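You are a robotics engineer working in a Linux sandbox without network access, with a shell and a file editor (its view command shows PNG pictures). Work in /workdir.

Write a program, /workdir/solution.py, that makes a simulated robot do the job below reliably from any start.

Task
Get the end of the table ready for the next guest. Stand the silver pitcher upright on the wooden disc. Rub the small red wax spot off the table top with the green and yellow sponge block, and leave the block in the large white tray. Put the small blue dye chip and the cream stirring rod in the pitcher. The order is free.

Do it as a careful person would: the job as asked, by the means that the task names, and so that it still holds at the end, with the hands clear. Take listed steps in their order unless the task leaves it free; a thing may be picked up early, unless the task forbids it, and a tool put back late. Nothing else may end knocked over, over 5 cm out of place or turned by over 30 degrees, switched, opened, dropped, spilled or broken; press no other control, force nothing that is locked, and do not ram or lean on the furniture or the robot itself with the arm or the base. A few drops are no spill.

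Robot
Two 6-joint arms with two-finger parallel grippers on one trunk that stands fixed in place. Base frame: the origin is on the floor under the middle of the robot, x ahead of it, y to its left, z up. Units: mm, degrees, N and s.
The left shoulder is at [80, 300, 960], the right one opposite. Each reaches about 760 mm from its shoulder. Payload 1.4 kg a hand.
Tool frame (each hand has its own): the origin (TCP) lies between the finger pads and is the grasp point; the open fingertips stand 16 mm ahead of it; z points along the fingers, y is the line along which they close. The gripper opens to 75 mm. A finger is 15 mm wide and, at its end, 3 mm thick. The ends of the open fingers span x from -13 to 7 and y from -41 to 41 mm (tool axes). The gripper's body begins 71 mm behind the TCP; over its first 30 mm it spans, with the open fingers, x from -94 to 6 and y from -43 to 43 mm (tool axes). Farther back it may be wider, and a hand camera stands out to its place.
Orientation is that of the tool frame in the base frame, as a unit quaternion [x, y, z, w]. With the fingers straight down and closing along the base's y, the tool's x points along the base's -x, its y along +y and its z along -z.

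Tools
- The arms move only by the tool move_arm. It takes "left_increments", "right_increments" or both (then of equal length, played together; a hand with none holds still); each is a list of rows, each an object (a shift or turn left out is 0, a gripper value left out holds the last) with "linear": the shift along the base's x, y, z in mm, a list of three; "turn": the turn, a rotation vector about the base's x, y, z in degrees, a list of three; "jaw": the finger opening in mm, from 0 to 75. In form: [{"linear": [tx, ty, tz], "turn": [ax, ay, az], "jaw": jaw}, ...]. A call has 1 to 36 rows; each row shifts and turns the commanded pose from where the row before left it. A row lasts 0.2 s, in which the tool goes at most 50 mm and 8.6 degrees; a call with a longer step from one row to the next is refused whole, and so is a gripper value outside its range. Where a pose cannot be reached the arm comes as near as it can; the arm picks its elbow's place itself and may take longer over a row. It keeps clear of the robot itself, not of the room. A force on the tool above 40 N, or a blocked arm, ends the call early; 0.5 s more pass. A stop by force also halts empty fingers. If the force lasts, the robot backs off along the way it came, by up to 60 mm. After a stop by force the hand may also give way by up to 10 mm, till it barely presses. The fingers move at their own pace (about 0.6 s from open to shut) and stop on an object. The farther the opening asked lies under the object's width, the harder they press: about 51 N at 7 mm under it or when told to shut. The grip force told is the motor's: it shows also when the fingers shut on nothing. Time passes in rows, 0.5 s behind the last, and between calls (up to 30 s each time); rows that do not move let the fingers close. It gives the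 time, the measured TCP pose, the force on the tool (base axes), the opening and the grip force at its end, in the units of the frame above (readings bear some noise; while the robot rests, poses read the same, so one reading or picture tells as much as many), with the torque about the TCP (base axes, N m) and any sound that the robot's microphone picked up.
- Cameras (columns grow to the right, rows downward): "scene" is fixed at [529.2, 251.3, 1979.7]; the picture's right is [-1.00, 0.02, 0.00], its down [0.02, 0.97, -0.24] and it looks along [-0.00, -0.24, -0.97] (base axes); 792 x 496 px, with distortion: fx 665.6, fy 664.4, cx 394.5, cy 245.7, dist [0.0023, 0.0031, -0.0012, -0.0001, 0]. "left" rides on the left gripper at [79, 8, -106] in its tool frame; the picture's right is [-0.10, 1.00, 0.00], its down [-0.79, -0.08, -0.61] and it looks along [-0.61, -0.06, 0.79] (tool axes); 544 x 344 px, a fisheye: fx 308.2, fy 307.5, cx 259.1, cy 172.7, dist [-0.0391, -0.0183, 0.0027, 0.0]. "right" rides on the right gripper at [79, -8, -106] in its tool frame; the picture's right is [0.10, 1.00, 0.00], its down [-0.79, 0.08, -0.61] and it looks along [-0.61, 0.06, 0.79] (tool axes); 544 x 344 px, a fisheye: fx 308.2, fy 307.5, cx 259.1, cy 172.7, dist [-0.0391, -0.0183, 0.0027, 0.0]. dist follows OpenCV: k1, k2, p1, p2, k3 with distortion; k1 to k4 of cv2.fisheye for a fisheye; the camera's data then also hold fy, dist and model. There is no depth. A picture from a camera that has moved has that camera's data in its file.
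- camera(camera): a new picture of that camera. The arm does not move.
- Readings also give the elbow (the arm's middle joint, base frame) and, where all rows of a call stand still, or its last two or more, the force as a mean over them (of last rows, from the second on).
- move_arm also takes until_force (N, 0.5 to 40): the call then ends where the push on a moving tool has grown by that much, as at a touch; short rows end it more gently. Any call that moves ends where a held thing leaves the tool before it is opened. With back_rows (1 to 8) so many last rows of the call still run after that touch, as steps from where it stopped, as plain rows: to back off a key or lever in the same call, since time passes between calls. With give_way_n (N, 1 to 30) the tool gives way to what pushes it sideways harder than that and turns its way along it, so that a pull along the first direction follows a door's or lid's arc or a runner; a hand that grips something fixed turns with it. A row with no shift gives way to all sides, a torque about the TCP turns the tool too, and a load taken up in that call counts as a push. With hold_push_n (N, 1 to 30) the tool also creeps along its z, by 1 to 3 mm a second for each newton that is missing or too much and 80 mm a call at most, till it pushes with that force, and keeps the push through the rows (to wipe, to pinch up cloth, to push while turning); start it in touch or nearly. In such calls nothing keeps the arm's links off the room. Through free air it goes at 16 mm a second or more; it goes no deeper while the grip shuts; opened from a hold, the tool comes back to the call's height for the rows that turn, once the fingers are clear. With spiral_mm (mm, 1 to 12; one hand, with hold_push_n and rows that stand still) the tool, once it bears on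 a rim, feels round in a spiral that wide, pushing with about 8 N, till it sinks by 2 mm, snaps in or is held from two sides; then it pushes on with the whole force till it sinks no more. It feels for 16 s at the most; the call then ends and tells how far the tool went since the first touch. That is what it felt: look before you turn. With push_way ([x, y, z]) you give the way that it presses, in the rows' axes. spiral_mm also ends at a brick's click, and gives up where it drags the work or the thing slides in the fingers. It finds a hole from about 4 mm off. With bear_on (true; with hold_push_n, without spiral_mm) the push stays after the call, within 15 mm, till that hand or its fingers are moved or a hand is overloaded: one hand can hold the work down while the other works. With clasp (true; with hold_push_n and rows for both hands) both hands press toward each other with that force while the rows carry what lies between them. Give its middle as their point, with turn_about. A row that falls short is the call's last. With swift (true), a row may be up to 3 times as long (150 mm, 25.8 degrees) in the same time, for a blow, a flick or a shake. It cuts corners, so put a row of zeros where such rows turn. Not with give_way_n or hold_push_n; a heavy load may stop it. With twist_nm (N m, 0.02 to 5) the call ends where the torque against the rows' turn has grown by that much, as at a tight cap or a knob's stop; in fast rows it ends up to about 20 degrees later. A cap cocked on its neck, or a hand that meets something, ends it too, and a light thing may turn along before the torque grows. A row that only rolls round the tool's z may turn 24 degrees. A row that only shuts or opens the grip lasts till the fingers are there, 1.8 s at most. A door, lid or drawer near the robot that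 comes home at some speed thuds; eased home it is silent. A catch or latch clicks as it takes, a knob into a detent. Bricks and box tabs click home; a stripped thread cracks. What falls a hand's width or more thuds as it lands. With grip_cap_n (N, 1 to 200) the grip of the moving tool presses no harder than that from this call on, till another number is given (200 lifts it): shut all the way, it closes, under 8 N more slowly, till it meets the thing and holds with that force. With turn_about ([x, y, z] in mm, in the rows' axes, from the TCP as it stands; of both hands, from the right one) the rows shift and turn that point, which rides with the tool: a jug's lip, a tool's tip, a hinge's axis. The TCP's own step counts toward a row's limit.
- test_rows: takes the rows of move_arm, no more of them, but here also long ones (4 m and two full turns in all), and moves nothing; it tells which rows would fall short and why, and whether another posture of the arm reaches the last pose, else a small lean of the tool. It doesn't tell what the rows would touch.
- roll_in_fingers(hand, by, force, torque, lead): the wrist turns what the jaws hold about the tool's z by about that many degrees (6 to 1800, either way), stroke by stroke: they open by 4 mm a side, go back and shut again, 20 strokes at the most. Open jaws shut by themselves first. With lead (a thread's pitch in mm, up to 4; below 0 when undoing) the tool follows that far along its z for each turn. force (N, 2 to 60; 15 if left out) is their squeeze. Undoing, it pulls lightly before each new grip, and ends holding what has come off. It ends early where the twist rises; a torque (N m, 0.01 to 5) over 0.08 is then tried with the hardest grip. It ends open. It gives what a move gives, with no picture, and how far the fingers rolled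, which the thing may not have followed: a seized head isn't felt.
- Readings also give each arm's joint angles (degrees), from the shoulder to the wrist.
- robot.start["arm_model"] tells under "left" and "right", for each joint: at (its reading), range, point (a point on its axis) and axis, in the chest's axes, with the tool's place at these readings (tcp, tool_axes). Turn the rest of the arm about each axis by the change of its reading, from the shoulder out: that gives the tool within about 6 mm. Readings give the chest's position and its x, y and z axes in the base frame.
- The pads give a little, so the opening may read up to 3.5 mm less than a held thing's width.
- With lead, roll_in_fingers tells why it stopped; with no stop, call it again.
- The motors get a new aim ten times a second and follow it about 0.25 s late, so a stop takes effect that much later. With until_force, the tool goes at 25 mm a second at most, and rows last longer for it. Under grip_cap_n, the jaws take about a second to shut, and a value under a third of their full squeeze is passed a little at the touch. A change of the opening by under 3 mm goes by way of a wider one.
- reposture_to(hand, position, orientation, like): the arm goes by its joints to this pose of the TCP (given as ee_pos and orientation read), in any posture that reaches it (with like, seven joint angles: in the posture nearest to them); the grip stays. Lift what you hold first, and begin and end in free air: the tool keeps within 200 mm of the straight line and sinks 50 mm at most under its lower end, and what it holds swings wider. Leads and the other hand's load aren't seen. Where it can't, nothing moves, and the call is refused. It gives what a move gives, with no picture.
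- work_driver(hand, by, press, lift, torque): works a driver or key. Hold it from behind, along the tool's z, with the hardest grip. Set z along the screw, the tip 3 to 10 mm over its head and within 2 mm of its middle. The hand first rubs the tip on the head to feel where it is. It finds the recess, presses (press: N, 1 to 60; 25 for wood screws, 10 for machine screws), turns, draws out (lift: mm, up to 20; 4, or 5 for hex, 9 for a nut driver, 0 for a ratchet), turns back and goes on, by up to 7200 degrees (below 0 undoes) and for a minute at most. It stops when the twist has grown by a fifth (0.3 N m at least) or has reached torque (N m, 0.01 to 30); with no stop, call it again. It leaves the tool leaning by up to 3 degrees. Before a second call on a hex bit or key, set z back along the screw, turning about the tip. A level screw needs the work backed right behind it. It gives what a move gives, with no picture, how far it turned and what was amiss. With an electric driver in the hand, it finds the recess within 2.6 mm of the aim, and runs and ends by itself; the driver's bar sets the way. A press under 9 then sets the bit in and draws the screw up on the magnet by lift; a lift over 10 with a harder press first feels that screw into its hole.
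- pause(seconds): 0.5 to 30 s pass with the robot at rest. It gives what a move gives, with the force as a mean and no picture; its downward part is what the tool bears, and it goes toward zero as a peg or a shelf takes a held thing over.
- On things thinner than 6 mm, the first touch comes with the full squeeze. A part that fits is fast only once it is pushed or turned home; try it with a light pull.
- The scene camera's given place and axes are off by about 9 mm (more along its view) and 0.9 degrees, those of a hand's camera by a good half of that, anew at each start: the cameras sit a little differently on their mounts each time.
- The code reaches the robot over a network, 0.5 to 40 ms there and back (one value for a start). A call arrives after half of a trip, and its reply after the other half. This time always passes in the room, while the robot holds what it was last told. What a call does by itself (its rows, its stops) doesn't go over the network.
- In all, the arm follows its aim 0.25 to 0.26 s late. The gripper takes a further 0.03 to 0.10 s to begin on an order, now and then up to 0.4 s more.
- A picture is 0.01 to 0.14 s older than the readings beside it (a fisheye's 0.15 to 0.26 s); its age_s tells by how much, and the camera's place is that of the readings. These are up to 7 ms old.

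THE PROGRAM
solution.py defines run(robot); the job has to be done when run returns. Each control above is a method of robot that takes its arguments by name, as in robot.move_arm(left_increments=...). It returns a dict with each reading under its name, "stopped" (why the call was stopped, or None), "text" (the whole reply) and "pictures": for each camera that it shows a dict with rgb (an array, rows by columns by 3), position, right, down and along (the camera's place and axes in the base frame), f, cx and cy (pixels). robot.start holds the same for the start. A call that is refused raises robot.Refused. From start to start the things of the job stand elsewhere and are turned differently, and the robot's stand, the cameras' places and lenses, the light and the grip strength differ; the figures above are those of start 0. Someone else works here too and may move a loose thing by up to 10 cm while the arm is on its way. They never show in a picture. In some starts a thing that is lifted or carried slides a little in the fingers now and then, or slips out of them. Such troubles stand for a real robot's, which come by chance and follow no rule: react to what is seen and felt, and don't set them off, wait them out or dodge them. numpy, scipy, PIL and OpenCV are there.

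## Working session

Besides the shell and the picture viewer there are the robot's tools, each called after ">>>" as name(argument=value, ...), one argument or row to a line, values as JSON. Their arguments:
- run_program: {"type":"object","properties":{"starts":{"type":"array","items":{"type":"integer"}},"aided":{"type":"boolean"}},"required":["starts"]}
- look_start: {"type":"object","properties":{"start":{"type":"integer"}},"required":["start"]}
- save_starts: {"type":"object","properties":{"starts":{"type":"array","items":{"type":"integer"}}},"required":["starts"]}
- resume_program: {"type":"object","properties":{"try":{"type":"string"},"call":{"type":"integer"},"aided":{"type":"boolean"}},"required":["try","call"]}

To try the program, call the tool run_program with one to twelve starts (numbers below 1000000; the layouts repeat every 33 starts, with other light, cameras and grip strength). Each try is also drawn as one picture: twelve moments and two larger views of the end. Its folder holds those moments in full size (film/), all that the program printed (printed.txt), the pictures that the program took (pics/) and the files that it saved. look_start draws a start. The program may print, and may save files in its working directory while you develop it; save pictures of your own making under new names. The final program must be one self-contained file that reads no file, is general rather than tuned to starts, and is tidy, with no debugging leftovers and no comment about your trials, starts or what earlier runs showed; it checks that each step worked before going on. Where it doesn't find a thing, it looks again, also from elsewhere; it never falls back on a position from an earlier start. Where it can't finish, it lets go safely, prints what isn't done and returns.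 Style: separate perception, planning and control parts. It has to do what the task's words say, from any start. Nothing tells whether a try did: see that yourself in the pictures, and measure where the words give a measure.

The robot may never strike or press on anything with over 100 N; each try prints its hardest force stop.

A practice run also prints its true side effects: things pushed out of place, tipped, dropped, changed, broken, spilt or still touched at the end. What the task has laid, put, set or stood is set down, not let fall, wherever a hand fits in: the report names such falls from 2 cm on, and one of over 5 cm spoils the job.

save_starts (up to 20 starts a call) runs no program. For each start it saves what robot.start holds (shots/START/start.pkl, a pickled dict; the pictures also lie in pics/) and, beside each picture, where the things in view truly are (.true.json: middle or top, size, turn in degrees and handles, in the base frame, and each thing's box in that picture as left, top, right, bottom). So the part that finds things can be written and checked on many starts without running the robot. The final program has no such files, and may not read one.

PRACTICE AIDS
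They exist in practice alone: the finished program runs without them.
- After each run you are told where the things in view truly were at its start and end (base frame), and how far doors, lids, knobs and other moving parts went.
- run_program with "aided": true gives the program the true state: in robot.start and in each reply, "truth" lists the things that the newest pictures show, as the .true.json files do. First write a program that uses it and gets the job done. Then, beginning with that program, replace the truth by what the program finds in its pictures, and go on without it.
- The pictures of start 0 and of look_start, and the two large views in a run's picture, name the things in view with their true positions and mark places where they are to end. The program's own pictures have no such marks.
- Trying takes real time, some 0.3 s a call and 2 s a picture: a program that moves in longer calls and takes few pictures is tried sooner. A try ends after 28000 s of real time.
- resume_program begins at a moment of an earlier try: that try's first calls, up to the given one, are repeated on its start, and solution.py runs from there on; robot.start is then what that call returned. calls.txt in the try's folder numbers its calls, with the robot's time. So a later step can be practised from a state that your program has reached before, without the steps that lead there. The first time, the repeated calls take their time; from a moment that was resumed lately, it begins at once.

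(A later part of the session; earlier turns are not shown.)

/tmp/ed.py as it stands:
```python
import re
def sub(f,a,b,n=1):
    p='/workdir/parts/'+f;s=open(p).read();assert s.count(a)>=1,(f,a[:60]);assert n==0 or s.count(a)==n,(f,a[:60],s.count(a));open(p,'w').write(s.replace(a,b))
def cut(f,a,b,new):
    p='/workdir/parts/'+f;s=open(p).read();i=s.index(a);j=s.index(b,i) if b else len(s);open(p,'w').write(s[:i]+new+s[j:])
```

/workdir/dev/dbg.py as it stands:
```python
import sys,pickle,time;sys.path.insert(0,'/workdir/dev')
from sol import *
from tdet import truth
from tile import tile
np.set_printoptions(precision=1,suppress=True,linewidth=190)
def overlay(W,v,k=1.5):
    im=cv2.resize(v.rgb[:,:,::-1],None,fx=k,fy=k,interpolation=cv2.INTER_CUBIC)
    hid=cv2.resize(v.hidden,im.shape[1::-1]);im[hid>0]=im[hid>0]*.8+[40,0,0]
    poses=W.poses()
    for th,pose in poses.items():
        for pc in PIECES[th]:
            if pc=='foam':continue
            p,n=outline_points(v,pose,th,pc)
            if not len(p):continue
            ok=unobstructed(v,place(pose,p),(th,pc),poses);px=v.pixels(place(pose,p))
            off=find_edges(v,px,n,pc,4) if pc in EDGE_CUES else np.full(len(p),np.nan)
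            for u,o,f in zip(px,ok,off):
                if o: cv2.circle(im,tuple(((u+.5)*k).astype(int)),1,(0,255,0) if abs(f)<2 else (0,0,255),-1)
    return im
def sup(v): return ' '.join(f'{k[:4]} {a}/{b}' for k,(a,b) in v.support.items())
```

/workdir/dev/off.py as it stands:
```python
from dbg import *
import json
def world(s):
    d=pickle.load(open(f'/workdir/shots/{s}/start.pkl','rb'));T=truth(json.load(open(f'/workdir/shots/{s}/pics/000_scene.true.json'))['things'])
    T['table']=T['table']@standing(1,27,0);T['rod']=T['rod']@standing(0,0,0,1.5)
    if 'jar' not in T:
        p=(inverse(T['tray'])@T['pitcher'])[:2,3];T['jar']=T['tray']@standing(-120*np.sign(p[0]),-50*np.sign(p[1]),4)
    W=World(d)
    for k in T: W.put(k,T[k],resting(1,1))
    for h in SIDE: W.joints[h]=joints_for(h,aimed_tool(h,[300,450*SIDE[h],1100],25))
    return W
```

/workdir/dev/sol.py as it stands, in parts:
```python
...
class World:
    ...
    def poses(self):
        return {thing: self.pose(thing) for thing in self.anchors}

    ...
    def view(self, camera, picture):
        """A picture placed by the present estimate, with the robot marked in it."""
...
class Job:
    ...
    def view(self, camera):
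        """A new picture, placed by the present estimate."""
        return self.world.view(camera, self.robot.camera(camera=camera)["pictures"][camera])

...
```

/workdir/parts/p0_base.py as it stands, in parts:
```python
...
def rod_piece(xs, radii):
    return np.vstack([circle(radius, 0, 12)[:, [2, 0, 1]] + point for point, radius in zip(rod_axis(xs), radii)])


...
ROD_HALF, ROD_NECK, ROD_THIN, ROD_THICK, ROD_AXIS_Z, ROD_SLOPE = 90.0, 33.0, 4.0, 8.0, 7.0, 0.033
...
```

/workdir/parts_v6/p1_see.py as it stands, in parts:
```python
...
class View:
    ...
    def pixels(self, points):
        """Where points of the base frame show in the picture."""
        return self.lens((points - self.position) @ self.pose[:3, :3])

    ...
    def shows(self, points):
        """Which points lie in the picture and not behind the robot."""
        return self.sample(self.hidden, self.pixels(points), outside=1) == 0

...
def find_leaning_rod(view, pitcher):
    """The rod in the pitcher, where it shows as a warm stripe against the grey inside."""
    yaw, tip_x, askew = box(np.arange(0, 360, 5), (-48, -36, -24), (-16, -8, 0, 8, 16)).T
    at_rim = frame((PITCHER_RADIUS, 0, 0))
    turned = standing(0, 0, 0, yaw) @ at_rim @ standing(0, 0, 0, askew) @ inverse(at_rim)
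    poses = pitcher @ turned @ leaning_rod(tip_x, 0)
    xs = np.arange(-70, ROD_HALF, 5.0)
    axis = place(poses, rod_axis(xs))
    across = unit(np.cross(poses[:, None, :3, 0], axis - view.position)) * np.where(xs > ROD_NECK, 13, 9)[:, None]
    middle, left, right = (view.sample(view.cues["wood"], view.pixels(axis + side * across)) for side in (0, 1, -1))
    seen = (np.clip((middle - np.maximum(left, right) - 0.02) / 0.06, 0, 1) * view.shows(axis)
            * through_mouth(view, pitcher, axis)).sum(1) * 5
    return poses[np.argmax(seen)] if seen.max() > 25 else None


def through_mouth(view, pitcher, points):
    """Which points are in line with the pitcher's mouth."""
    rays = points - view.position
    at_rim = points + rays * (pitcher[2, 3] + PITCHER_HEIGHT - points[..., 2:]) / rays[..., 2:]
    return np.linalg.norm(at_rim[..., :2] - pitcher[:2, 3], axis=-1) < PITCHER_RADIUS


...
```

```bash
cd /workdir; wc -l parts/*; cat dev/build.py; cat dev/rec.py; cat solution.py
```

```text
   277 parts/p0_base.py
   369 parts/p1_see.py
   253 parts/p2_fit.py
   441 parts/p3_world.py
   218 parts/p4_space.py
   713 parts/p5_plan.py
   169 parts/p6_arms.py
   370 parts/p7_job.py
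  2810 total
import glob,sys
src=''.join(open(f).read() for f in sorted(glob.glob('/workdir/parts/p*.py')))
open('/workdir/dev/sol.py','w').write(src)
if len(sys.argv)>1: open('/workdir/solution.py','w').write(src)
from dbg import *
import copy,traceback,glob,os
class Rec:
    """dev wrapper: records calls"""
    def __init__(s,r): s.r=r;s.start=r.start;s.Refused=r.Refused;s.log=[];s.job=None;s.truth=None;s.n=0;s.pic=None
    def move_arm(s,**k):
        rep=s.r.move_arm(**k);s.n+=1;h='left' if 'left_increments' in k else 'right';a=s.job.arms[h]
        s.log.append(dict(n=s.n,h=h,rows=len(k[h+'_increments']),first=k[h+'_increments'][0],last=k[h+'_increments'][-1]=={},aim=a.aim.copy(),wanted=a.wanted.copy(),lead=a.lead.copy(),trim=a.trim.copy(),lt=None if a.load_trim is None else a.load_trim.copy(),force=a.force.copy(),lever=a.lever.copy(),held=s.job.world.held(h),rep={x:v for x,v in rep.items() if x not in('pictures','truth')}))
        extra=[l for l in rep['text'].split('\n') if l and ('out of reach' in l or not l.startswith(('clock','left','right','chest','stops so far','stopped in')))]
        if extra or rep['stopped']: s.job.say(f'   #{s.n} NOTE',rep['stopped'],' / '.join(extra)[:200])
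        return rep
    def camera(s,**k):
        rep=s.r.camera(**k);s.n+=1;s.truth=rep.get('truth');s.pic=rep['pictures'][k['camera']];return rep
    def __getattr__(s,n): return getattr(s.r,n)
CAP=850
KEY=dict(pitcher='pitcher',disc='lid',tray='tray',chip='chip',rod='rod',sponge='sponge',jar='jar')
MID=dict(pitcher=(27.5,0,56),disc=(0,0,7),tray=(0,0,20),chip=(0,0,6),rod=(0,0,7),sponge=(0,0,16),jar=(0,0,25))
def errs(R,W,names=None):
    o=[]
    for th in names or KEY:
        for t in R.truth or []:
            if KEY[th] in t['name'] and th in W.anchors and not (th=='chip' and W.holders.get(th)=='pitcher'):
                e=place(W.pose(th),np.array([MID[th]],float))[0]-t['centre'];o.append(f"{th[:3]}({e[0]:.0f},{e[1]:.0f},{e[2]:.0f})"+(f"tilt {tilt_of(W.pose(th)):.0f}/{t.get('tilt')}" if th in W.holders and th in('pitcher','sponge') else ''))
    return ' '.join(o)
def d(t): 
    return f"{t.thing}>{'wax>'*(len(t.stations)>1)}{t.stations[-1].base} {t.cost:.1f}"+(f" {t.hand[0]}/{lean_of(t.grip):.0f}"+(f'+{t.tip}' if t.tip else '')+('H' if t.thing=='pitcher' and np.hypot(*t.grip[:2,3])>85 else '') if t.hand else '')
class DJob(Job):
    def __init__(s,robot):
        R=Rec(robot);R.job=s;super().__init__(R);s.k=0;s.hist=[];s.brief=[];s.last={};s.free=set()
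    def say(s,*a):
        t=' '.join(map(str,a));print(t);s.brief.append(t)
    def view(s,c):
        v=super().view(c);s.k+=1;W=copy.copy(s.world);W.readings={k:x for k,x in W.readings.items() if k not in('pictures','truth')}
        pickle.dump((W,c,s.robot.pic,s.robot.truth),open(f'w{s.k:03d}.pkl','wb'))
        for t in s.robot.truth or []:
            n=t['name'];p=np.array(t['centre'])
            if n in s.last and np.linalg.norm(p-s.last[n])>4 and n not in s.free and not any(KEY.get(x,x) in n for x in s.moving): s.say(f'   !! {n} moved',s.last[n],'->',p,f'before look {s.k}')
            s.last[n]=p;s.free.discard(n)
        for n in s.last:
            if any(KEY.get(x,x) in n for x in list(s.moving)+[k for k,h in s.world.holders.items() if h=='pitcher']): s.free.add(n)
        return v
    moving=()
    def look(s,c):
        v=super().look(c);W=s.world;cv2.imwrite(f'o{s.k:03d}_{c}.jpg',overlay(W,v));print(f'  {s.k} #{s.robot.n} t{W.readings["clock"]:.0f}',c,sup(v),'|',errs(s.robot,W))
        for th,h in W.holders.items():
            if h in SIDE: print('     held',th,W.opening(h),W.readings[h+'_finger_force'],W.belief.get(th))
        return v
    def attempt(s,t):
        if s.world.readings['clock']>CAP: raise Trouble('time cap')
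        s.say(f'STEP #{s.robot.n} t{s.world.readings["clock"]:.0f}',d(t));s.load=s.planner().load(t.thing);s.moving=[];super().attempt(t);W=s.world
        s.say('   after:',errs(s.robot,W),'inside',W.seen_inside,'wax',None if W.wax is None else len(W.wax),'offdisc %.0f'%flat_distance(W.pose('pitcher'),W.pose('disc')) if t.stations[-1].base=='disc' and 'pitcher' in W.anchors else '')
    def approach(s,t):
        super().approach(t);s.moving=s.load+(['wick'] if t.thing=='tray' else []);tgt=s.world.pose(t.thing)@t.grip;print('     grip err',(inverse(tgt)@s.world.tool(t.hand))[:3,3],'%.1f'%gap_between(tgt,s.world.tool(t.hand))[1],'force',s.world.force(t.hand))
    def notice_moves(s,h,t):
        r=super().notice_moves(h,t)
        if r[0] or r[1]: s.say('   NOTICED',t,r,'look',s.k,errs(s.robot,s.world))
        return r
    def recover(s,h):
        s.say('   RECOVER',f'#{s.robot.n}',sys.exc_info()[1]);super().recover(h)
def run(robot):
    import sol,builtins
    J=DJob(robot);sol.Job=lambda r:J;out=open('full.txt','w',buffering=1);real=sys.stdout;sys.stdout=out
    try: sol.run(robot)
    except Exception: J.say(traceback.format_exc()[-700:])
    finally:
        sys.stdout=real;out.close();pickle.dump(J.robot.log,open('log.pkl','wb'))
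        print('\n'.join(l for l in J.brief if not l.startswith('   after')));print(open('full.txt').read().split('\n')[-2], 't=%.0f'%J.world.readings['clock'],'cpu %.0f'%time.process_time())
import sys
sys.path.insert(0,'/workdir/dev')
from rec import run
```

```bash
cd /workdir; grep -n "def leaning_rod" -A14 parts/*.py; grep -n "leaning_rod\|def search_pitcher" parts/*.py; cd dev; cat > /tmp/e.py <<'E'
from ed import *
sub('p1_see.py','(-48, -36, -24), (-16','(-54, -42, -30), (-16')
sub('p1_see.py','''    seen = (np.clip((middle - np.maximum(left, right) - 0.02) / 0.06, 0, 1) * view.shows(axis)
            * through_mouth(view, pitcher, axis)).sum(1) * 5
    return poses[np.argmax(seen)] if seen.max() > 25 else None
''','''    seen = (np.clip((middle - np.maximum(left, right) - 0.02) / 0.06, 0, 1) * view.shows(axis)
            * through_mouth(view, pitcher, axis))
    in_picture = (seen * np.linalg.norm(np.gradient(view.pixels(axis), axis=1), axis=-1)).sum(1)
    best = np.argmax(in_picture)
    return poses[best] if seen[best].sum() * 5 > 25 else None
''')
E
PYTHONPATH=. python3 /tmp/e.py; python3 build.py; time python3 lrod.py
```

```text
parts/p0_base.py:207:def leaning_rod(tip_x, gap):
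parts/p0_base.py-208-    """The rod in the pitcher's frame, with its thin end on the floor and its knob a gap above the rim at +x."""
parts/p0_base.py-209-    tip = np.stack(np.broadcast_arrays(tip_x, 0, 3 + ROD_THIN + gap / 2), -1)
parts/p0_base.py-210-    to_rim = np.array([PITCHER_RADIUS, 0, PITCHER_HEIGHT]) - tip
parts/p0_base.py-211-    rise = np.arctan2(to_rim[..., 2], to_rim[..., 0]) + np.arcsin((ROD_THICK + gap) / np.linalg.norm(to_rim, axis=-1))
parts/p0_base.py-212-    return frame(tip, turn(1, -np.degrees(rise - ROD_SLOPE))) @ frame(-rod_axis([-ROD_HALF + ROD_THIN])[0])
parts/p0_base.py-213-
parts/p0_base.py-214-
parts/p0_base.py-215-def rod_piece(xs, radii):
parts/p0_base.py-216-    return np.vstack([circle(radius, 0, 12)[:, [2, 0, 1]] + point for point, radius in zip(rod_axis(xs), radii)])
parts/p0_base.py-217-
parts/p0_base.py-218-
parts/p0_base.py-219-# Each thing's frame lies under its middle, on what it stands on.  The table's is the middle of its near
parts/p0_base.py-220-# edge with x along its length; x points to the pitcher's handle and to the rod's thick end.
parts/p0_base.py-221-TABLE_Z, TABLE_WIDTH, TABLE_LENGTH, TABLE_THICKNESS = 900.0, 576.0, 1600.0, 30.0
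parts/p0_base.py:207:def leaning_rod(tip_x, gap):
parts/p1_see.py:319:def find_leaning_rod(view, pitcher):
parts/p1_see.py:324:    poses = pitcher @ turned @ leaning_rod(tip_x, 0)
parts/p3_world.py:410:    def search_pitcher(self, view, thing):
parts/p3_world.py:414:        found = (find_leaning_rod if thing == "rod" else find_sunken_chip)(view, self.pose("pitcher"))
parts/p5_plan.py:195:    goals = np.vstack([standing(0, 0, 0, yaws) @ leaning_rod(-40, 5) @ roll for roll in rolls])
[ 2.  3.  3.  3.  3.  3.  4.  4.  4.  4.  4.  5.  5.  5.  5.  5.  5.  6.  6.  6.  6.  6.  6.  7.  7.  7.  7.  8.  9. 12. 13. 14. 14. 14. 15. 15. 15. 15. 15. 15. 15. 15. 16. 16.]
real	0m18.038s
user	0m31.707s
sys	0m0.352s
```

View /workdir/view/t.png

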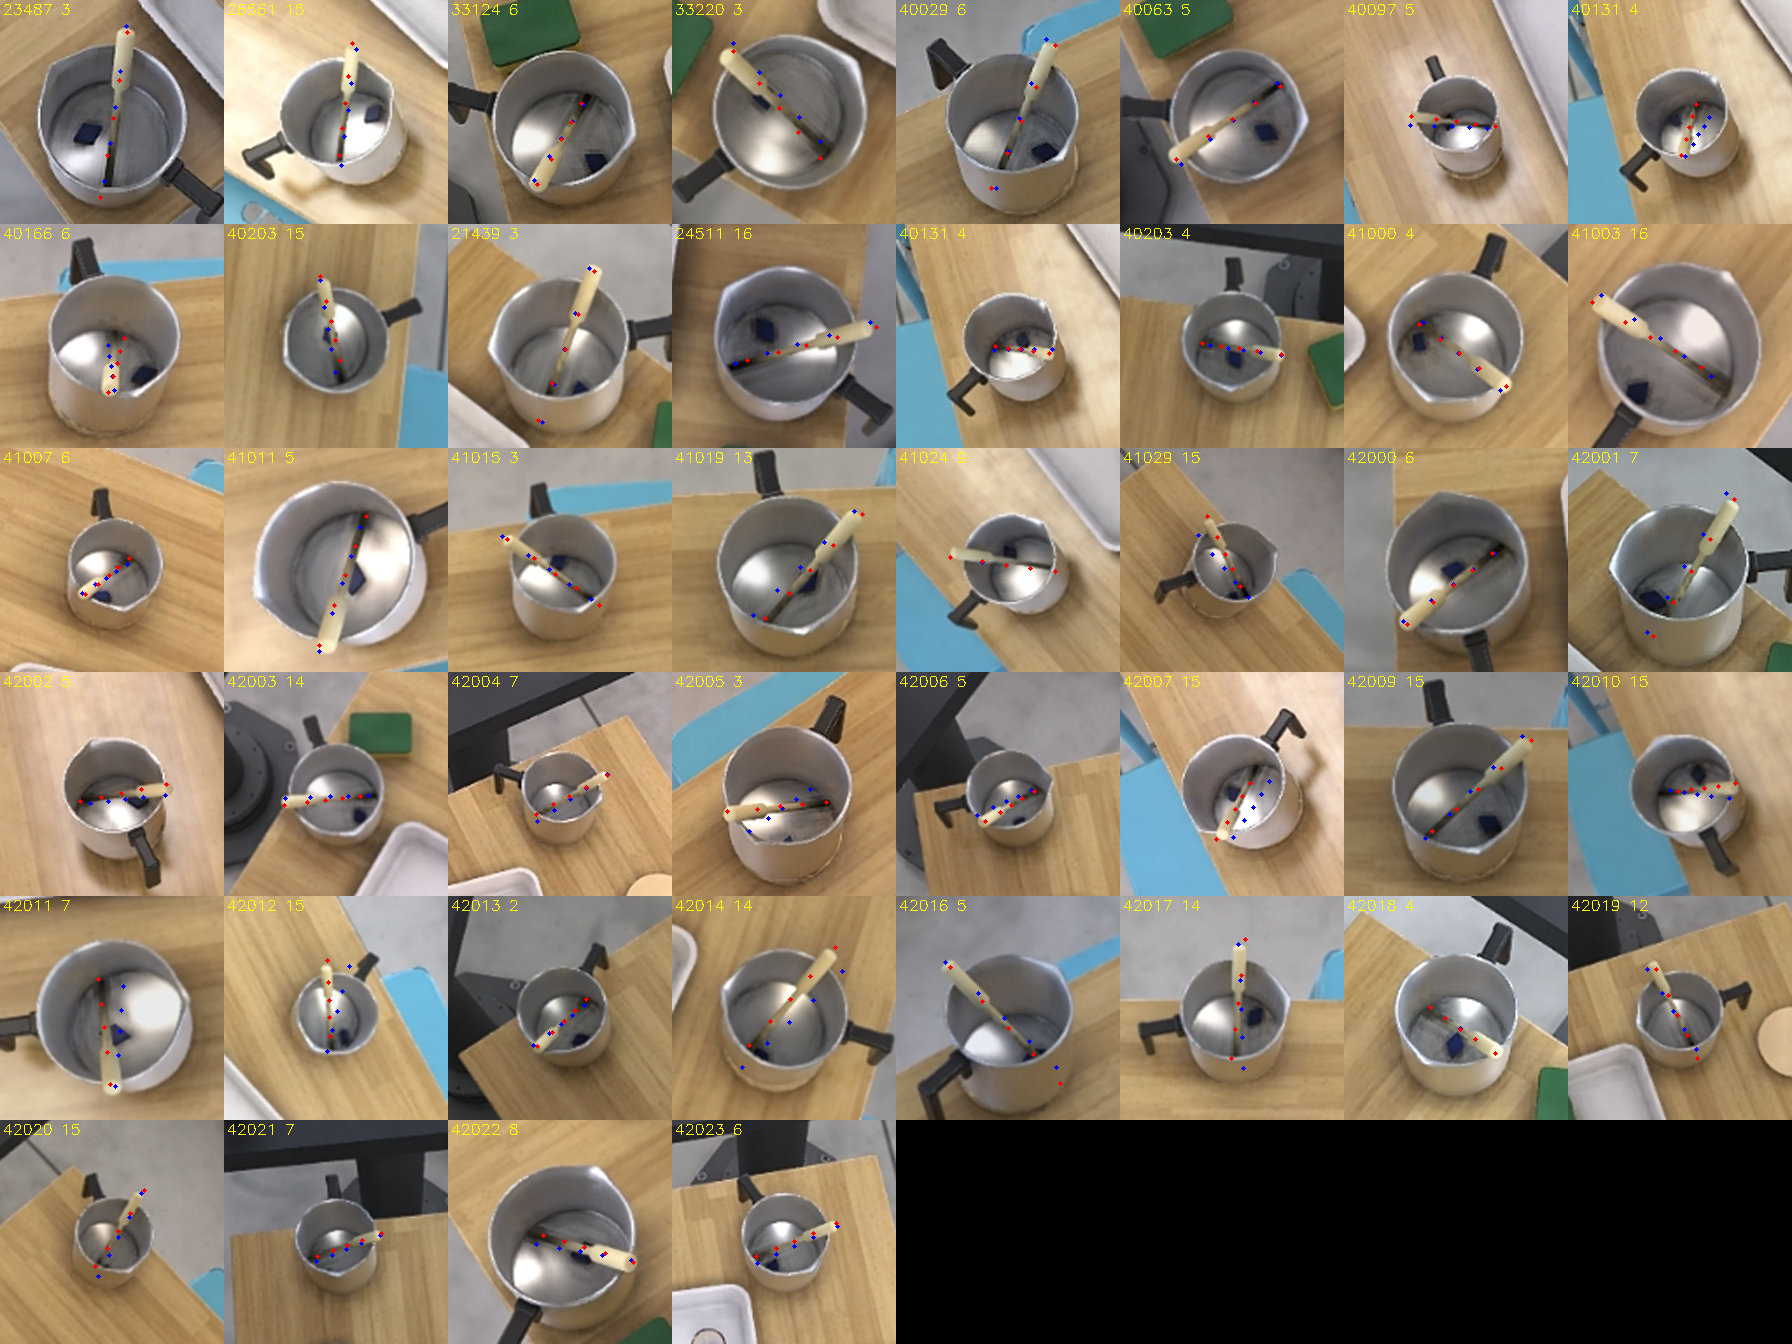

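```bash
cd /workdir/dev; python3 lint.py; awk 'length>120' sol.py | head; cat both.sh; time bash both.sh t_str.py 2>&1 | cut -c1-220 | tail -40
```

```text
unused []
dups set()
attrs never read set()
            "knob": rod_piece((ROD_NECK - 1, ROD_NECK + 4, ROD_HALF - 2, ROD_HALF), (ROD_THIN, ROD_THICK, ROD_THICK, 6))},
#!/bin/bash
cd /workdir/dev; export OMP_NUM_THREADS=1 OPENBLAS_NUM_THREADS=1
python3 $1 "${2:-list(range(33))}[0::2]" "${@:3}" > /tmp/a.txt 2>&1 & python3 $1 "${2:-list(range(33))}[1::2]" "${@:3}" > /tmp/b.txt 2>&1; wait; cat /tmp/a.txt /tmp/b.txt | sort -n -s
0 spo>wax>tab 0.4r/20 | pit>dis 1.4r/60 | spo>tra 1.2r/38 | chi>pit 0.4l/22z61 | rod>pit 0.5l/27 8s
1 spo>wax>tab 0.4r/20 | pit>tab 0.3r/48+10 | chi>pit 0.2l/12z61 | pit>dis 0.0l/62H | spo>tra 1.0r/38 | rod>pit 0.6l/12 14s
2 spo>wax>tra 2.0r/30 | tra>tab 0.1r/23 180mm miss2 | pit>tab 0.0r/48 | tra>tab 0.1r/23 180mm miss5 | chi>pit 0.0l/0z61 | pit>dis 0.0r/62H | rod>pit 0.5l/12 22s
3 spo>wax>tab 0.3r/10 | pit>dis 0.0l/62H | spo>tra 1.0r/38 | chi>pit 1.5l/0z86 | rod>pit 0.5l/12 8s
4 spo>wax>tra 2.1r/45 | tra>tab 0.3r/27 100mm miss2 | pit>tab 0.4r/48+10 | tra>tab 0.2r/27 100mm miss3 | chi>pit 3.1l/49z61 | rod>pit 2.6l/38 | pit>dis 0.1l/68H 15s
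5 spo>wax>tab 0.3r/10 | pit>dis 1.8l/60+10 | spo>tra 1.3r/38 | chi>pit 0.8l/12z68 | rod>pit 0.5l/24 7s
6 spo>wax>tab 0.4r/20 | pit>tab 0.0r/48 | spo>tra 0.7r/30 | pit>tab 0.0r/40 | chi>pit 0.6r/36z61 | rod>pit 2.8l/38 | pit>dis 0.0r/62H 17s
7 spo>wax>tab 0.4r/20 | pit>tab 0.0r/62H | chi>pit 1.7l/36z61 | rod>pit 0.5l/27 | pit>dis 0.0l/40 | tra>tab 2.5r/41 80mm miss5 | spo>tra 1.8r/45 | tra>tab 1.0r/41 80mm miss0 49s
8 spo>wax>tab 0.3r/10 | pit>dis 0.0r/62H | chi>pit 0.7r/22z68 | rod>pit 0.7l/38 | spo>tra 2.5r/45 35s
9 spo>wax>tab 0.3r/10 | pit>tab 0.3r/48+10 | chi>pit 0.4r/30z61 | pit>dis 0.0l/48 | spo>tra 1.2r/38 | rod>pit 0.7l/24 16s
10 spo>wax>tab 1.0r/30 | pit>tab 1.7r/60+10 | spo>tra 1.3r/45 | chi>pit 0.9l/22z68 | pit>dis 0.0l/62H | rod>pit 0.6l/24 16s
11 spo>wax>tab 0.4r/10 | pit>dis 1.0r/54+10 | spo>tra 1.2r/38 | chi>pit 0.2l/22z61 | rod>pit 0.5l/27 8s
12 spo>wax>tab 0.4r/20 | pit>tab 1.9r/60+10 | chi>pit 0.6l/12z68 | pit>dis 0.0l/40 | spo>tra 2.0r/45 | rod>pit 0.5l/12 19s
13 spo>wax>tab 0.4r/20 | pit>tab 0.0r/62H | chi>pit 1.3l/49z61 | rod>pit 2.7l/38 | pit>dis 0.0l/62H | spo>tra 1.2r/38 31s
14 spo>wax>tab 0.3r/10 | tra>tab 0.1r/23 200mm miss2 | spo>tra 0.3r/10 | pit>tab 0.3r/48+10 | tra>tab 0.7r/37 200mm miss9 | chi>pit 0.7l/22z61 | rod>pit 0.5l/27 | pit>dis 0.0r/62H 15s
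15 spo>wax>tab 0.3r/10 | tra>tab 0.1r/23 200mm miss3 | spo>tra 0.3r/10 | pit>tab 0.3r/48+10 | tra>tab 0.2r/27 200mm miss1 | chi>pit 0.2l/12z61 | rod>pit 0.4l/24 | pit>dis 0.0r/55H 21s
16 spo>wax>tra 0.4r/20 | pit>tab 0.3r/48+10 | chi>pit 3.8l/49z61 | rod>pit 2.5l/38 | pit>dis 0.0r/62H 11s
17 spo>wax>tab 0.3r/10 | tra>tab 0.4r/37 160mm miss7 | spo>tra 1.4r/38 | pit>tab 0.3r/48+10 | tra>tab 0.3r/37 160mm miss5 | chi>pit 0.1l/12z61 | pit>dis 0.0l/40 | rod>pit 0.4l/12 21s
18 spo>wax>tra 0.8r/30 | tra>tab 0.1r/23 140mm miss5 | pit>tab 0.6r/54 | tra>tab 0.2r/27 140mm miss3 | pit>tab 0.8r/54 | chi>pit 0.4r/30z61 | rod>pit 2.6l/38 | pit>dis 0.1r/68H 19s
19 spo>wax>tab 0.4r/20 | pit>tab 0.4r/48+10 | spo>tra 1.6r/45 | chi>pit 1.5r/45z61 | pit>dis 0.0l/62H | rod>pit 0.9l/0 19s
20 spo>wax>tra 1.4r/30 | pit>tab 1.9r/60+10 | chi>pit 0.7r/41z61 | rod>pit 2.8l/38 | pit>dis 0.2r/68H 11s
21 spo>wax>tab 3.2r/30 | pit>tab 2.0r/60+10 | chi>pit 0.7l/30z61 | rod>pit 0.5l/27 | pit>dis 0.0l/62H | spo>tra 2.3r/45 39s
22 spo>wax>tab 0.4r/20 | pit>tab 0.0r/48 | spo>tra 0.9r/38 | chi>pit 0.4r/30z61 | rod>pit 0.8l/38 | pit>dis 0.0l/62H 15s
23 spo>wax>tab 0.3r/10 | pit>tab 0.3r/48+10 | pit>tab 0.0r/40 | spo>tra 1.2r/38 | chi>pit 0.5r/30z61 | rod>pit 0.5l/24 | pit>dis 0.0r/62H 24s
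24 spo>wax>tra 0.4r/20 | pit>tab 0.4r/48+10 | chi>pit 0.6r/36z61 | rod>pit 2.8l/38 | pit>dis 0.1r/62H 12s
25 spo>wax>tab 0.4r/20 | pit>tab 0.3r/48+10 | chi>pit 0.9l/12z68 | rod>pit 0.5l/12 | pit>dis 0.0l/62H | spo>tra 1.2r/38 16s
26 spo>wax>tab 0.3r/10 | pit>dis 1.2r/54+10 | spo>tra 1.3r/45 | chi>pit 2.6l/30z94 | rod>pit 0.8l/24 13s
27 spo>wax>tab 0.8r/30 | pit>tab 1.2r/54+10 | chi>pit 0.9l/22z68 | rod>pit 0.5l/27 | pit>dis 0.0l/62H | spo>tra 1.3r/45 10s
28 spo>wax>tra 1.3r/30 | tra>tab 0.1r/23 180mm miss2 | pit>tab 0.8r/54+10 | tra>tab 0.2r/27 180mm miss4 | chi>pit 0.3l/22z61 | rod>pit 0.5l/27 | pit>dis 0.0l/62H 15s
29 spo>wax>tab 0.3r/10 | pit>tab 0.1r/48 | spo>tra 0.8r/30 | chi>pit 0.1l/12z61 | pit>dis 0.0l/48 | rod>pit 0.5l/12 16s
30 spo>wax>tab 0.4r/20 | pit>tab 0.0r/48 | spo>tra 0.7r/30 | pit>tab 0.0r/48 | chi>pit 0.9l/41z61 | rod>pit 2.5l/38 | pit>dis 0.0r/62H 17s
31 spo>wax>tab 0.3r/10 | tra>tab 2.1r/23 100mm miss4 | spo>tra 0.7r/30 | pit>tab 2.1r/60+10 | chi>pit 0.2l/12z61 | rod>pit 0.4l/24 | pit>dis 0.0r/62H | tra>tab 0.2r/27 100mm miss6 15s
32 spo>wax>tab 0.3r/10 | tra>tab 0.2r/27 100mm miss2 | pit>dis 0.5l/62+10H | spo>tra 0.8r/30 | tra>tab 0.3r/27 100mm miss9 | chi>pit 0.1l/0z61 | rod>pit 0.4l/12 19s
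real	5m39.468s
user	9m37.975s
sys	0m18.686s
```

```bash
cd /workdir/dev; grep -n '"knob"' -B3 -A2 ../parts/p0_base.py; cat > /tmp/e.py <<'E'
from ed import *
sub('p0_base.py','''"knob": rod_piece((ROD_NECK - 1, ROD_NECK + 4, ROD_HALF - 2, ROD_HALF), (ROD_THIN, ROD_THICK, ROD_THICK, 6))},''','''"knob": rod_piece((ROD_NECK - 1, ROD_NECK + 4, ROD_HALF - 2, ROD_HALF),
                              (ROD_THIN, ROD_THICK, ROD_THICK, 6))},''')
E
PYTHONPATH=. python3 /tmp/e.py; python3 build.py; python3 lint.py
```

```text
247-               "foam": np.vstack([ring(SPONGE_LENGTH, SPONGE_WIDTH, 8, z) for z in (0, 25)])},
248-    "chip": {"chip": np.vstack([CHIP_FACE, CHIP_FACE + [0, 0, CHIP_HEIGHT]])},
249-    "rod": {"shaft": rod_piece((-ROD_HALF, 3 - ROD_HALF, ROD_NECK), (2, ROD_THIN, ROD_THIN)),
250:            "knob": rod_piece((ROD_NECK - 1, ROD_NECK + 4, ROD_HALF - 2, ROD_HALF), (ROD_THIN, ROD_THICK, ROD_THICK, 6))},
251-    "jar": {"jar": np.vstack([circle(JAR_RADIUS, 0, 16), circle(JAR_RADIUS, JAR_HEIGHT, 16)])},
252-}
unused []
dups set()
attrs never read set()
```

>>> run_program(
  starts=[42015,42019,42021,42024,42025,42026,42027,42028,42029,42030,42031,42032],
  aided=true,
)

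```text
start 42015: the program ran to its end; ended at 406 s after 212 calls; force stops 0; side effects: none; picture: runs/029_start42015/film.png
truly, at the start (base frame, mm): pouring pitcher middle [645.0, -309.0, 960.0], turned 55.0 degrees; large wooden lid middle [752.0, -73.0, 907.0], turned -33.0 degrees; sponge middle [325.0, -204.0, 916.0]; work tray middle [695.0, -419.0, 920.0], turned 45.0 degrees; dye chip middle [604.0, -64.0, 906.0], turned 160.0 degrees; stirring rod middle [640.0, 149.0, 907.0], turned 135.0 degrees
truly, at the end (base frame, mm): pouring pitcher middle [725.0, -78.0, 970.0], turned -168.0 degrees; large wooden lid middle [752.0, -73.0, 907.0], turned -33.0 degrees; sponge middle [594.0, -350.0, 920.0]; work tray middle [695.0, -419.0, 920.0], turned 45.0 degrees; dye chip middle [754.0, -71.0, 924.0], turned -167.0 degrees; stirring rod middle [601.0, -195.0, 907.0], turned -97.0 degrees
STEP #14 t29 sponge>wax>table 0.4 r/20
STEP #46 t90 pitcher>table 0.0 r/48
STEP #71 t136 sponge>tray 0.7 r/30
STEP #99 t185 pitcher>table 0.0 r/40
STEP #124 t235 chip>pitcher 0.6 r/36
STEP #151 t288 rod>pitcher 3.1 l/38+10
   #170 NOTE stopped in row 17 (left hand): the held thing left the tool; the commanded pose is now the measured one heard: thud
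   RECOVER #170 the left arm was stopped: stopped in row 17 (left hand): the held thing left the tool; the commanded pose is now the measured one
STEP #175 t333 rod>pitcher 2.5 l/27
   NOTICED rod ([], True) look 58 pit(0,-4,-0) dis(1,-6,-1) tra(-4,-3,0) rod(-87,264,0) spo(-2,-3,0)
   RECOVER #179 the rod does not show in its place
STEP #184 t360 pitcher>disc 0.0 r/62H
Not done: the rod is not seen in the pitcher. t=406 cpu 86

start 42019: the program ran to its end; ended at 372 s after 207 calls; force stops 0; side effects: none; picture: runs/029_start42019/film.png
truly, at the start (base frame, mm): pouring pitcher middle [666.0, -97.0, 960.0], turned 100.0 degrees; large wooden lid middle [649.0, 224.0, 907.0], turned -24.0 degrees; sponge middle [488.0, -206.0, 916.0]; work tray middle [780.0, -140.0, 920.0], turned 90.0 degrees; dye chip middle [473.0, 63.0, 906.0], turned -118.0 degrees; stirring rod middle [447.0, 257.0, 907.0], turned 180.0 degrees
truly, at the end (base frame, mm): pouring pitcher middle [625.0, 223.0, 970.0], turned -176.0 degrees; large wooden lid middle [649.0, 224.0, 907.0], turned -24.0 degrees; sponge middle [661.0, -177.0, 920.0]; work tray middle [780.0, -140.0, 920.0], turned 90.0 degrees; dye chip middle [662.0, 261.0, 927.0], turned 121.0 degrees; stirring rod middle [649.0, 217.0, 984.0], turned -66.0 degrees
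STEP #14 t27 sponge>wax>table 1.0 r/30
STEP #51 t95 pitcher>table 1.6 r/54+10
STEP #80 t152 sponge>tray 1.3 r/45
STEP #108 t198 chip>pitcher 0.9 l/22
STEP #145 t265 pitcher>disc 0.0 l/55H
STEP #173 t311 rod>pitcher 0.6 l/24
The job is done. t=372 cpu 54

start 42021: the program ran to its end; ended at 467 s after 249 calls; force stops 0; side effects: none; picture: runs/029_start42021/film.png
truly, at the start (base frame, mm): pouring pitcher middle [703.0, -168.0, 960.0], turned 115.0 degrees; large wooden lid middle [578.0, 134.0, 907.0], turned -130.0 degrees; sponge middle [489.0, -213.0, 916.0]; work tray middle [824.0, -181.0, 920.0], turned 105.0 degrees; dye chip middle [461.0, 139.0, 906.0], turned 99.0 degrees; stirring rod middle [397.0, 207.0, 907.0], turned 180.0 degrees
truly, at the end (base frame, mm): pouring pitcher middle [558.0, 120.0, 970.0], turned -145.0 degrees; large wooden lid middle [578.0, 134.0, 907.0], turned -130.0 degrees; sponge middle [708.0, -188.0, 920.0]; work tray middle [814.0, -183.0, 920.0], turned 104.0 degrees; stirring rod middle [573.0, 139.0, 984.0], turned -75.0 degrees
STEP #14 t28 sponge>wax>table 0.4 r/20
STEP #45 t86 tray>table 0.1 r/23
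STEP #62 t131 pitcher>table 0.0 r/48
STEP #89 t186 chip>pitcher 0.6 l/12
STEP #116 t236 pitcher>disc 0.0 l/48
STEP #148 t293 sponge>tray 0.9 r/38
STEP #174 t338 tray>table 0.1 r/23
STEP #190 t370 rod>pitcher 0.5 l/24
Not done: the chip is not seen in the pitcher. t=467 cpu 89

start 42024: the program ran to its end; ended at 420 s after 222 calls; force stops 0; side effects: none; picture: runs/029_start42024/film.png
truly, at the start (base frame, mm): pouring pitcher middle [828.0, -248.0, 960.0], turned -66.0 degrees; large wooden lid middle [696.0, 64.0, 907.0], turned 31.0 degrees; sponge middle [391.0, -237.0, 916.0]; work tray middle [707.0, -233.0, 920.0], turned -76.0 degrees; dye chip middle [470.0, 68.0, 906.0], turned 18.0 degrees; stirring rod middle [347.0, 157.0, 907.0], turned 180.0 degrees; extra long wick middle [579.0, -213.0, 968.0], turned -76.0 degrees; votive jar middle [579.0, -213.0, 929.0], turned -76.0 degrees
truly, at the end (base frame, mm): pouring pitcher middle [672.0, 57.0, 970.0], turned -159.0 degrees; large wooden lid middle [696.0, 64.0, 907.0], turned 31.0 degrees; sponge middle [670.0, -284.0, 920.0]; work tray middle [706.0, -233.0, 920.0], turned -76.0 degrees; dye chip middle [687.0, 36.0, 924.0], turned -76.0 degrees; stirring rod middle [702.0, 73.0, 984.0], turned 23.0 degrees; extra long wick middle [578.0, -213.0, 968.0], turned -76.0 degrees; votive jar middle [578.0, -213.0, 929.0], turned -76.0 degrees
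STEP #14 t27 sponge>wax>table 0.3 r/10
STEP #45 t84 tray>table 0.1 r/23
STEP #64 t122 sponge>tray 0.3 r/10
STEP #90 t168 pitcher>table 0.0 r/48
STEP #115 t225 tray>table 0.1 r/23
STEP #132 t262 chip>pitcher 0.2 l/22
STEP #161 t315 rod>pitcher 0.5 l/27
STEP #189 t367 pitcher>disc 0.0 r/62H
The job is done. t=420 cpu 68

start 42025: the program ran to its end; ended at 303 s after 171 calls; force stops 0; side effects: none; picture: runs/029_start42025/film.png
truly, at the start (base frame, mm): pouring pitcher middle [627.0, -497.0, 960.0], turned -127.0 degrees; large wooden lid middle [677.0, -111.0, 907.0], turned 41.0 degrees; sponge middle [340.0, -194.0, 916.0]; work tray middle [581.0, -385.0, 920.0], turned -137.0 degrees; dye chip middle [637.0, 28.0, 906.0], turned 69.0 degrees; stirring rod middle [640.0, 149.0, 907.0], turned 135.0 degrees; extra long wick middle [536.0, -263.0, 968.0], turned -137.0 degrees; votive jar middle [536.0, -263.0, 929.0], turned -137.0 degrees
truly, at the end (base frame, mm): pouring pitcher middle [648.0, -116.0, 970.0], turned -168.0 degrees; large wooden lid middle [677.0, -111.0, 907.0], turned 41.0 degrees; sponge middle [526.0, -378.0, 920.0]; work tray middle [583.0, -384.0, 920.0], turned -137.0 degrees; dye chip middle [671.0, -128.0, 924.0], turned 7.0 degrees; stirring rod middle [680.0, -118.0, 984.0], turned -39.0 degrees; extra long wick middle [537.0, -262.0, 968.0], turned -137.0 degrees; votive jar middle [537.0, -262.0, 929.0], turned -137.0 degrees
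STEP #14 t27 sponge>wax>tray 0.4 r/20
STEP #50 t93 pitcher>table 0.4 r/48+10
STEP #78 t147 chip>pitcher 3.2 l/45
STEP #110 t205 rod>pitcher 1.7 l/38
STEP #141 t259 pitcher>disc 0.0 r/48H
The job is done. t=303 cpu 53

start 42026: the program ran to its end; ended at 355 s after 191 calls; force stops 0; side effects: none; picture: runs/029_start42026/film.png
truly, at the start (base frame, mm): pouring pitcher middle [791.0, 14.0, 960.0], turned 3.0 degrees; large wooden lid middle [582.0, 212.0, 907.0], turned 10.0 degrees; sponge middle [371.0, -182.0, 916.0]; work tray middle [735.0, -94.0, 920.0], turned -7.0 degrees; dye chip middle [468.0, 173.0, 906.0], turned 31.0 degrees; stirring rod middle [347.0, 257.0, 907.0], turned 180.0 degrees; votive jar middle [672.0, -207.0, 929.0], turned -7.0 degrees; extra long wick middle [672.0, -207.0, 968.0], turned -7.0 degrees
truly, at the end (base frame, mm): pouring pitcher middle [609.0, 212.0, 970.0], turned 2.0 degrees; large wooden lid middle [582.0, 212.0, 907.0], turned 10.0 degrees; sponge middle [684.0, -110.0, 920.0]; work tray middle [723.0, -100.0, 920.0], turned -7.0 degrees; dye chip middle [612.0, 183.0, 927.0], turned 112.0 degrees; stirring rod middle [577.0, 219.0, 984.0], turned 40.0 degrees
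STEP #14 t28 sponge>wax>table 0.3 r/10
STEP #45 t86 tray>table 0.3 r/37
STEP #65 t130 sponge>tray 1.6 r/38
STEP #91 t175 pitcher>disc 1.8 l/60+10
STEP #121 t224 tray>table 0.2 r/27
STEP #137 t257 chip>pitcher 0.5 l/30
STEP #164 t308 rod>pitcher 0.4 l/12
The job is done. t=355 cpu 52

start 42027: the program ran to its end; ended at 455 s after 245 calls; force stops 0; side effects: none; picture: runs/029_start42027/film.png
truly, at the start (base frame, mm): pouring pitcher middle [740.0, -478.0, 960.0], turned -109.0 degrees; large wooden lid middle [795.0, -71.0, 907.0], turned 26.0 degrees; sponge middle [356.0, -177.0, 916.0]; work tray middle [661.0, -385.0, 920.0], turned -119.0 degrees; dye chip middle [525.0, -14.0, 906.0], turned 3.0 degrees; stirring rod middle [640.0, 149.0, 907.0], turned 135.0 degrees; votive jar middle [580.0, -283.0, 929.0], turned -119.0 degrees; extra long wick middle [580.0, -283.0, 968.0], turned -119.0 degrees
truly, at the end (base frame, mm): pouring pitcher middle [768.0, -76.0, 970.0], turned -165.0 degrees; large wooden lid middle [795.0, -71.0, 907.0], turned 26.0 degrees; sponge middle [587.0, -391.0, 920.0]; work tray middle [656.0, -382.0, 920.0], turned -118.0 degrees; dye chip middle [809.0, -93.0, 924.0], turned -29.0 degrees; stirring rod middle [801.0, -63.0, 984.0], turned 22.0 degrees; extra long wick middle [574.0, -281.0, 968.0], turned -118.0 degrees; votive jar middle [574.0, -281.0, 929.0], turned -118.0 degrees
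STEP #14 t28 sponge>wax>tray 1.0 r/30
STEP #50 t101 tray>table 0.1 r/23
STEP #66 t135 pitcher>table 2.4 r/65
STEP #95 t193 tray>table 0.5 r/27
STEP #114 t228 pitcher>table 0.0 r/40
STEP #143 t281 chip>pitcher 0.9 l/30
STEP #178 t344 rod>pitcher 2.1 l/38+10
STEP #211 t403 pitcher>disc 0.1 r/68H
The job is done. t=455 cpu 81

start 42028: the program ran to its end; ended at 734 s after 393 calls; force stops 1, the hardest at 40 N; side effects: stirring rod on the floor; picture: runs/029_start42028/film.png
truly, at the start (base frame, mm): pouring pitcher middle [666.0, -197.0, 960.0], turned 100.0 degrees; large wooden lid middle [687.0, 99.0, 907.0], turned 44.0 degrees; sponge middle [478.0, -291.0, 916.0]; work tray middle [780.0, -240.0, 920.0], turned 90.0 degrees; dye chip middle [622.0, -17.0, 906.0], turned 86.0 degrees; stirring rod middle [447.0, 157.0, 907.0], turned 180.0 degrees
truly, at the end (base frame, mm): pouring pitcher middle [661.0, 92.0, 970.0], turned -162.0 degrees; large wooden lid middle [687.0, 99.0, 907.0], turned 44.0 degrees; sponge middle [662.0, -278.0, 920.0]; work tray middle [780.0, -241.0, 920.0], turned 90.0 degrees; dye chip middle [676.0, 129.0, 924.0], turned 149.0 degrees; stirring rod middle [759.0, 804.0, 7.0], turned -54.0 degrees
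ow the measured one
   #154 NOTE stopped in row 9 (left hand): the arm was blocked; the commanded pose is now the measured one 
   #155 NOTE stopped in row 8 (left hand): the arm was blocked; the commanded pose is now the measured one 
   #156 NOTE stopped in row 9 (left hand): the arm was blocked; the commanded pose is now the measured one 
   #157 NOTE stopped in row 9 (left hand): the arm was blocked; the commanded pose is now the measured one 
   #158 NOTE stopped in row 9 (left hand): the arm was blocked; the commanded pose is now the measured one 
   #159 NOTE stopped in row 3 (left hand): the arm was blocked; the commanded pose is now the measured one 
STEP #163 t320 pitcher>disc 0.0 r/62H
STEP #189 t363 rod>pitcher 0.9 l/0
   RECOVER #200 the left hand does not get to its place
STEP #205 t390 rod>pitcher 1.4 l/49
   NOTICED rod (['rod'], False) look 64 pit(-14,-1,-0) dis(-14,0,-1) tra(-14,2,0) rod(-19,16,0) spo(-13,1,-0)
   RECOVER #209 the rod has been moved
STEP #214 t410 rod>pitcher 1.4 l/49
   RECOVER #244 the left hand does not get to its place
   #246 NOTE None left hand out of reach, approached as far as the arm can: row 1 (row 1: the arm can't take that pose from this posture; short by 5.0 mm and 0.0 degrees)
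   #248 NOTE stopped in row 1 (left hand): the force on the tool passed its limit at 40 N (the readings are from after the stop); the commanded pose is now the measured one 
STEP #251 t472 rod>pitcher 2.8 l/38
   #252 NOTE None heard: thud, thud
   NOTICED rod ([], True) look 79 pit(-14,-1,-1) dis(-15,0,-1) tra(-14,2,0) rod(-366,-904,900) spo(-14,1,-0)
   RECOVER #258 the rod does not show in its place
STEP #263 t496 rod>pitcher 2.7 l/38
   NOTICED rod (['rod'], False) look 84 pit(-14,-1,-0) dis(-15,0,-1) tra(-15,2,1) rod(-375,-988,900) spo(-14,1,-0)
   RECOVER #270 the rod has been moved
STEP #330 t614 rod>pitcher 2.4 l/38
   NOTICED rod ([], True) look 121 pit(-15,1,-1) dis(-15,1,-1) tra(-15,3,1) rod(-366,-908,900) spo(-14,2,-0)
   NOTICED rod ([], True) look 123 pit(-15,0,-1) dis(-15,1,-1) tra(-15,3,1) rod(-367,-908,900) spo(-14,2,-0)
   RECOVER #341 the grip missed
STEP #346 t645 rod>pitcher 3.3 l/38
   RECOVER #357 the grip missed
STEP #362 t675 rod>pitcher 3.8 l/48
   NOTICED rod ([], True) look 133 pit(-15,0,-1) dis(-15,1,-1) tra(-15,3,1) rod(-367,-907,900) spo(-14,2,-0)
   RECOVER #373 the grip missed
STEP #378 t706 rod>pitcher 4.1 l/38
   RECOVER #388 the grip missed
Not done: the rod is not seen in the pitcher. t=734 cpu 146

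start 42029: the program ran to its end; ended at 330 s after 174 calls; force stops 0; side effects: none; picture: runs/029_start42029/film.png
truly, at the start (base frame, mm): pouring pitcher middle [686.0, -474.0, 960.0], turned -135.0 degrees; large wooden lid middle [801.0, -87.0, 907.0], turned 133.0 degrees; sponge middle [351.0, -222.0, 916.0]; work tray middle [657.0, -356.0, 920.0], turned -145.0 degrees; dye chip middle [598.0, -35.0, 906.0], turned -142.0 degrees; stirring rod middle [640.0, 149.0, 907.0], turned 135.0 degrees; votive jar middle [630.0, -229.0, 929.0], turned -145.0 degrees; extra long wick middle [630.0, -228.0, 968.0], turned -145.0 degrees
truly, at the end (base frame, mm): pouring pitcher middle [773.0, -89.0, 970.0], turned -177.0 degrees; large wooden lid middle [801.0, -87.0, 907.0], turned 133.0 degrees; sponge middle [592.0, -330.0, 920.0]; work tray middle [659.0, -355.0, 920.0], turned -145.0 degrees; dye chip middle [804.0, -90.0, 924.0], turned -179.0 degrees; stirring rod middle [805.0, -95.0, 984.0], turned 13.0 degrees; extra long wick middle [631.0, -228.0, 968.0], turned -145.0 degrees; votive jar middle [631.0, -228.0, 929.0], turned -145.0 degrees
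STEP #14 t29 sponge>wax>tray 1.5 r/30
STEP #52 t105 pitcher>table 1.9 r/60+10
STEP #78 t156 chip>pitcher 0.7 r/41
STEP #107 t211 rod>pitcher 2.7 l/38+10
STEP #140 t273 pitcher>disc 0.2 r/68H
The job is done. t=330 cpu 51

start 42030: the program ran to its end; ended at 379 s after 196 calls; force stops 0; side effects: none; picture: runs/029_start42030/film.png
truly, at the start (base frame, mm): pouring pitcher middle [698.0, -118.0, 960.0], turned 111.0 degrees; large wooden lid middle [669.0, 99.0, 907.0], turned 91.0 degrees; sponge middle [501.0, -173.0, 916.0]; work tray middle [818.0, -138.0, 920.0], turned 101.0 degrees; dye chip middle [521.0, 114.0, 906.0], turned 73.0 degrees; stirring rod middle [447.0, 257.0, 907.0], turned 180.0 degrees
truly, at the end (base frame, mm): pouring pitcher middle [654.0, 124.0, 970.0], turned 120.0 degrees; large wooden lid middle [669.0, 99.0, 907.0], turned 91.0 degrees; sponge middle [687.0, -165.0, 920.0]; work tray middle [818.0, -140.0, 920.0], turned 102.0 degrees; dye chip middle [652.0, 69.0, 927.0], turned -142.0 degrees; stirring rod middle [659.0, 106.0, 984.0], turned -123.0 degrees
STEP #14 t28 sponge>wax>table 2.1 r/30
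STEP #50 t113 pitcher>table 1.9 r/60+10
STEP #79 t170 sponge>tray 2.0 r/45
STEP #107 t220 chip>pitcher 0.9 l/22
STEP #136 t277 rod>pitcher 0.5 l/27
STEP #165 t333 pitcher>disc 0.0 l/62H
The job is done. t=379 cpu 56

start 42031: the program ran to its end; ended at 393 s after 210 calls; force stops 0; side effects: none; picture: runs/029_start42031/film.png
truly, at the start (base frame, mm): pouring pitcher middle [616.0, -197.0, 960.0], turned 100.0 degrees; large wooden lid middle [707.0, 3.0, 907.0], turned -118.0 degrees; sponge middle [439.0, -292.0, 916.0]; work tray middle [730.0, -240.0, 920.0], turned 90.0 degrees; dye chip middle [527.0, 4.0, 906.0], turned -3.0 degrees; stirring rod middle [397.0, 157.0, 907.0], turned 180.0 degrees
truly, at the end (base frame, mm): pouring pitcher middle [677.0, 14.0, 970.0], turned 158.0 degrees; large wooden lid middle [707.0, 3.0, 907.0], turned -118.0 degrees; sponge middle [610.0, -259.0, 920.0]; work tray middle [730.0, -240.0, 920.0], turned 90.0 degrees; dye chip middle [697.0, 28.0, 924.0], turned 93.0 degrees; stirring rod middle [694.0, 4.0, 985.0], turned -79.0 degrees
STEP #14 t28 sponge>wax>table 0.3 r/10
STEP #49 t93 pitcher>table 0.0 r/48
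   #62 NOTE stopped in row 9 (right hand): the held thing left the tool; the commanded pose is now the measured one 
   RECOVER #62 the right arm was stopped: stopped in row 9 (right hand): the held thing left the tool; the commanded pose is now the measured one
STEP #67 t135 pitcher>table 0.0 r/48
STEP #93 t188 chip>pitcher 0.6 r/30
STEP #124 t242 rod>pitcher 0.6 l/24
STEP #152 t297 pitcher>disc 0.0 l/62H
STEP #182 t347 sponge>tray 0.7 r/30
The job is done. t=393 cpu 78

start 42032: the program ran to its end; ended at 363 s after 192 calls; force stops 0; side effects: none; picture: runs/029_start42032/film.png
truly, at the start (base frame, mm): pouring pitcher middle [654.0, -148.0, 960.0], turned 79.0 degrees; large wooden lid middle [639.0, 133.0, 907.0], turned 54.0 degrees; sponge middle [412.0, -267.0, 916.0]; work tray middle [745.0, -229.0, 920.0], turned 69.0 degrees; dye chip middle [465.0, 38.0, 906.0], turned 103.0 degrees; stirring rod middle [347.0, 157.0, 907.0], turned 180.0 degrees
truly, at the end (base frame, mm): pouring pitcher middle [632.0, 160.0, 970.0], turned 127.0 degrees; large wooden lid middle [639.0, 133.0, 907.0], turned 54.0 degrees; sponge middle [630.0, -206.0, 920.0]; work tray middle [745.0, -229.0, 920.0], turned 69.0 degrees; dye chip middle [644.0, 163.0, 924.0], turned -119.0 degrees; stirring rod middle [640.0, 136.0, 984.0], turned 66.0 degrees
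STEP #14 t27 sponge>wax>table 0.3 r/10
STEP #47 t92 pitcher>table 0.3 r/48+10
STEP #76 t148 chip>pitcher 1.1 r/41
STEP #104 t207 pitcher>disc 0.0 l/48H
STEP #135 t260 sponge>tray 0.9 r/38
STEP #163 t308 rod>pitcher 0.8 l/38
The job is done. t=363 cpu 67
```

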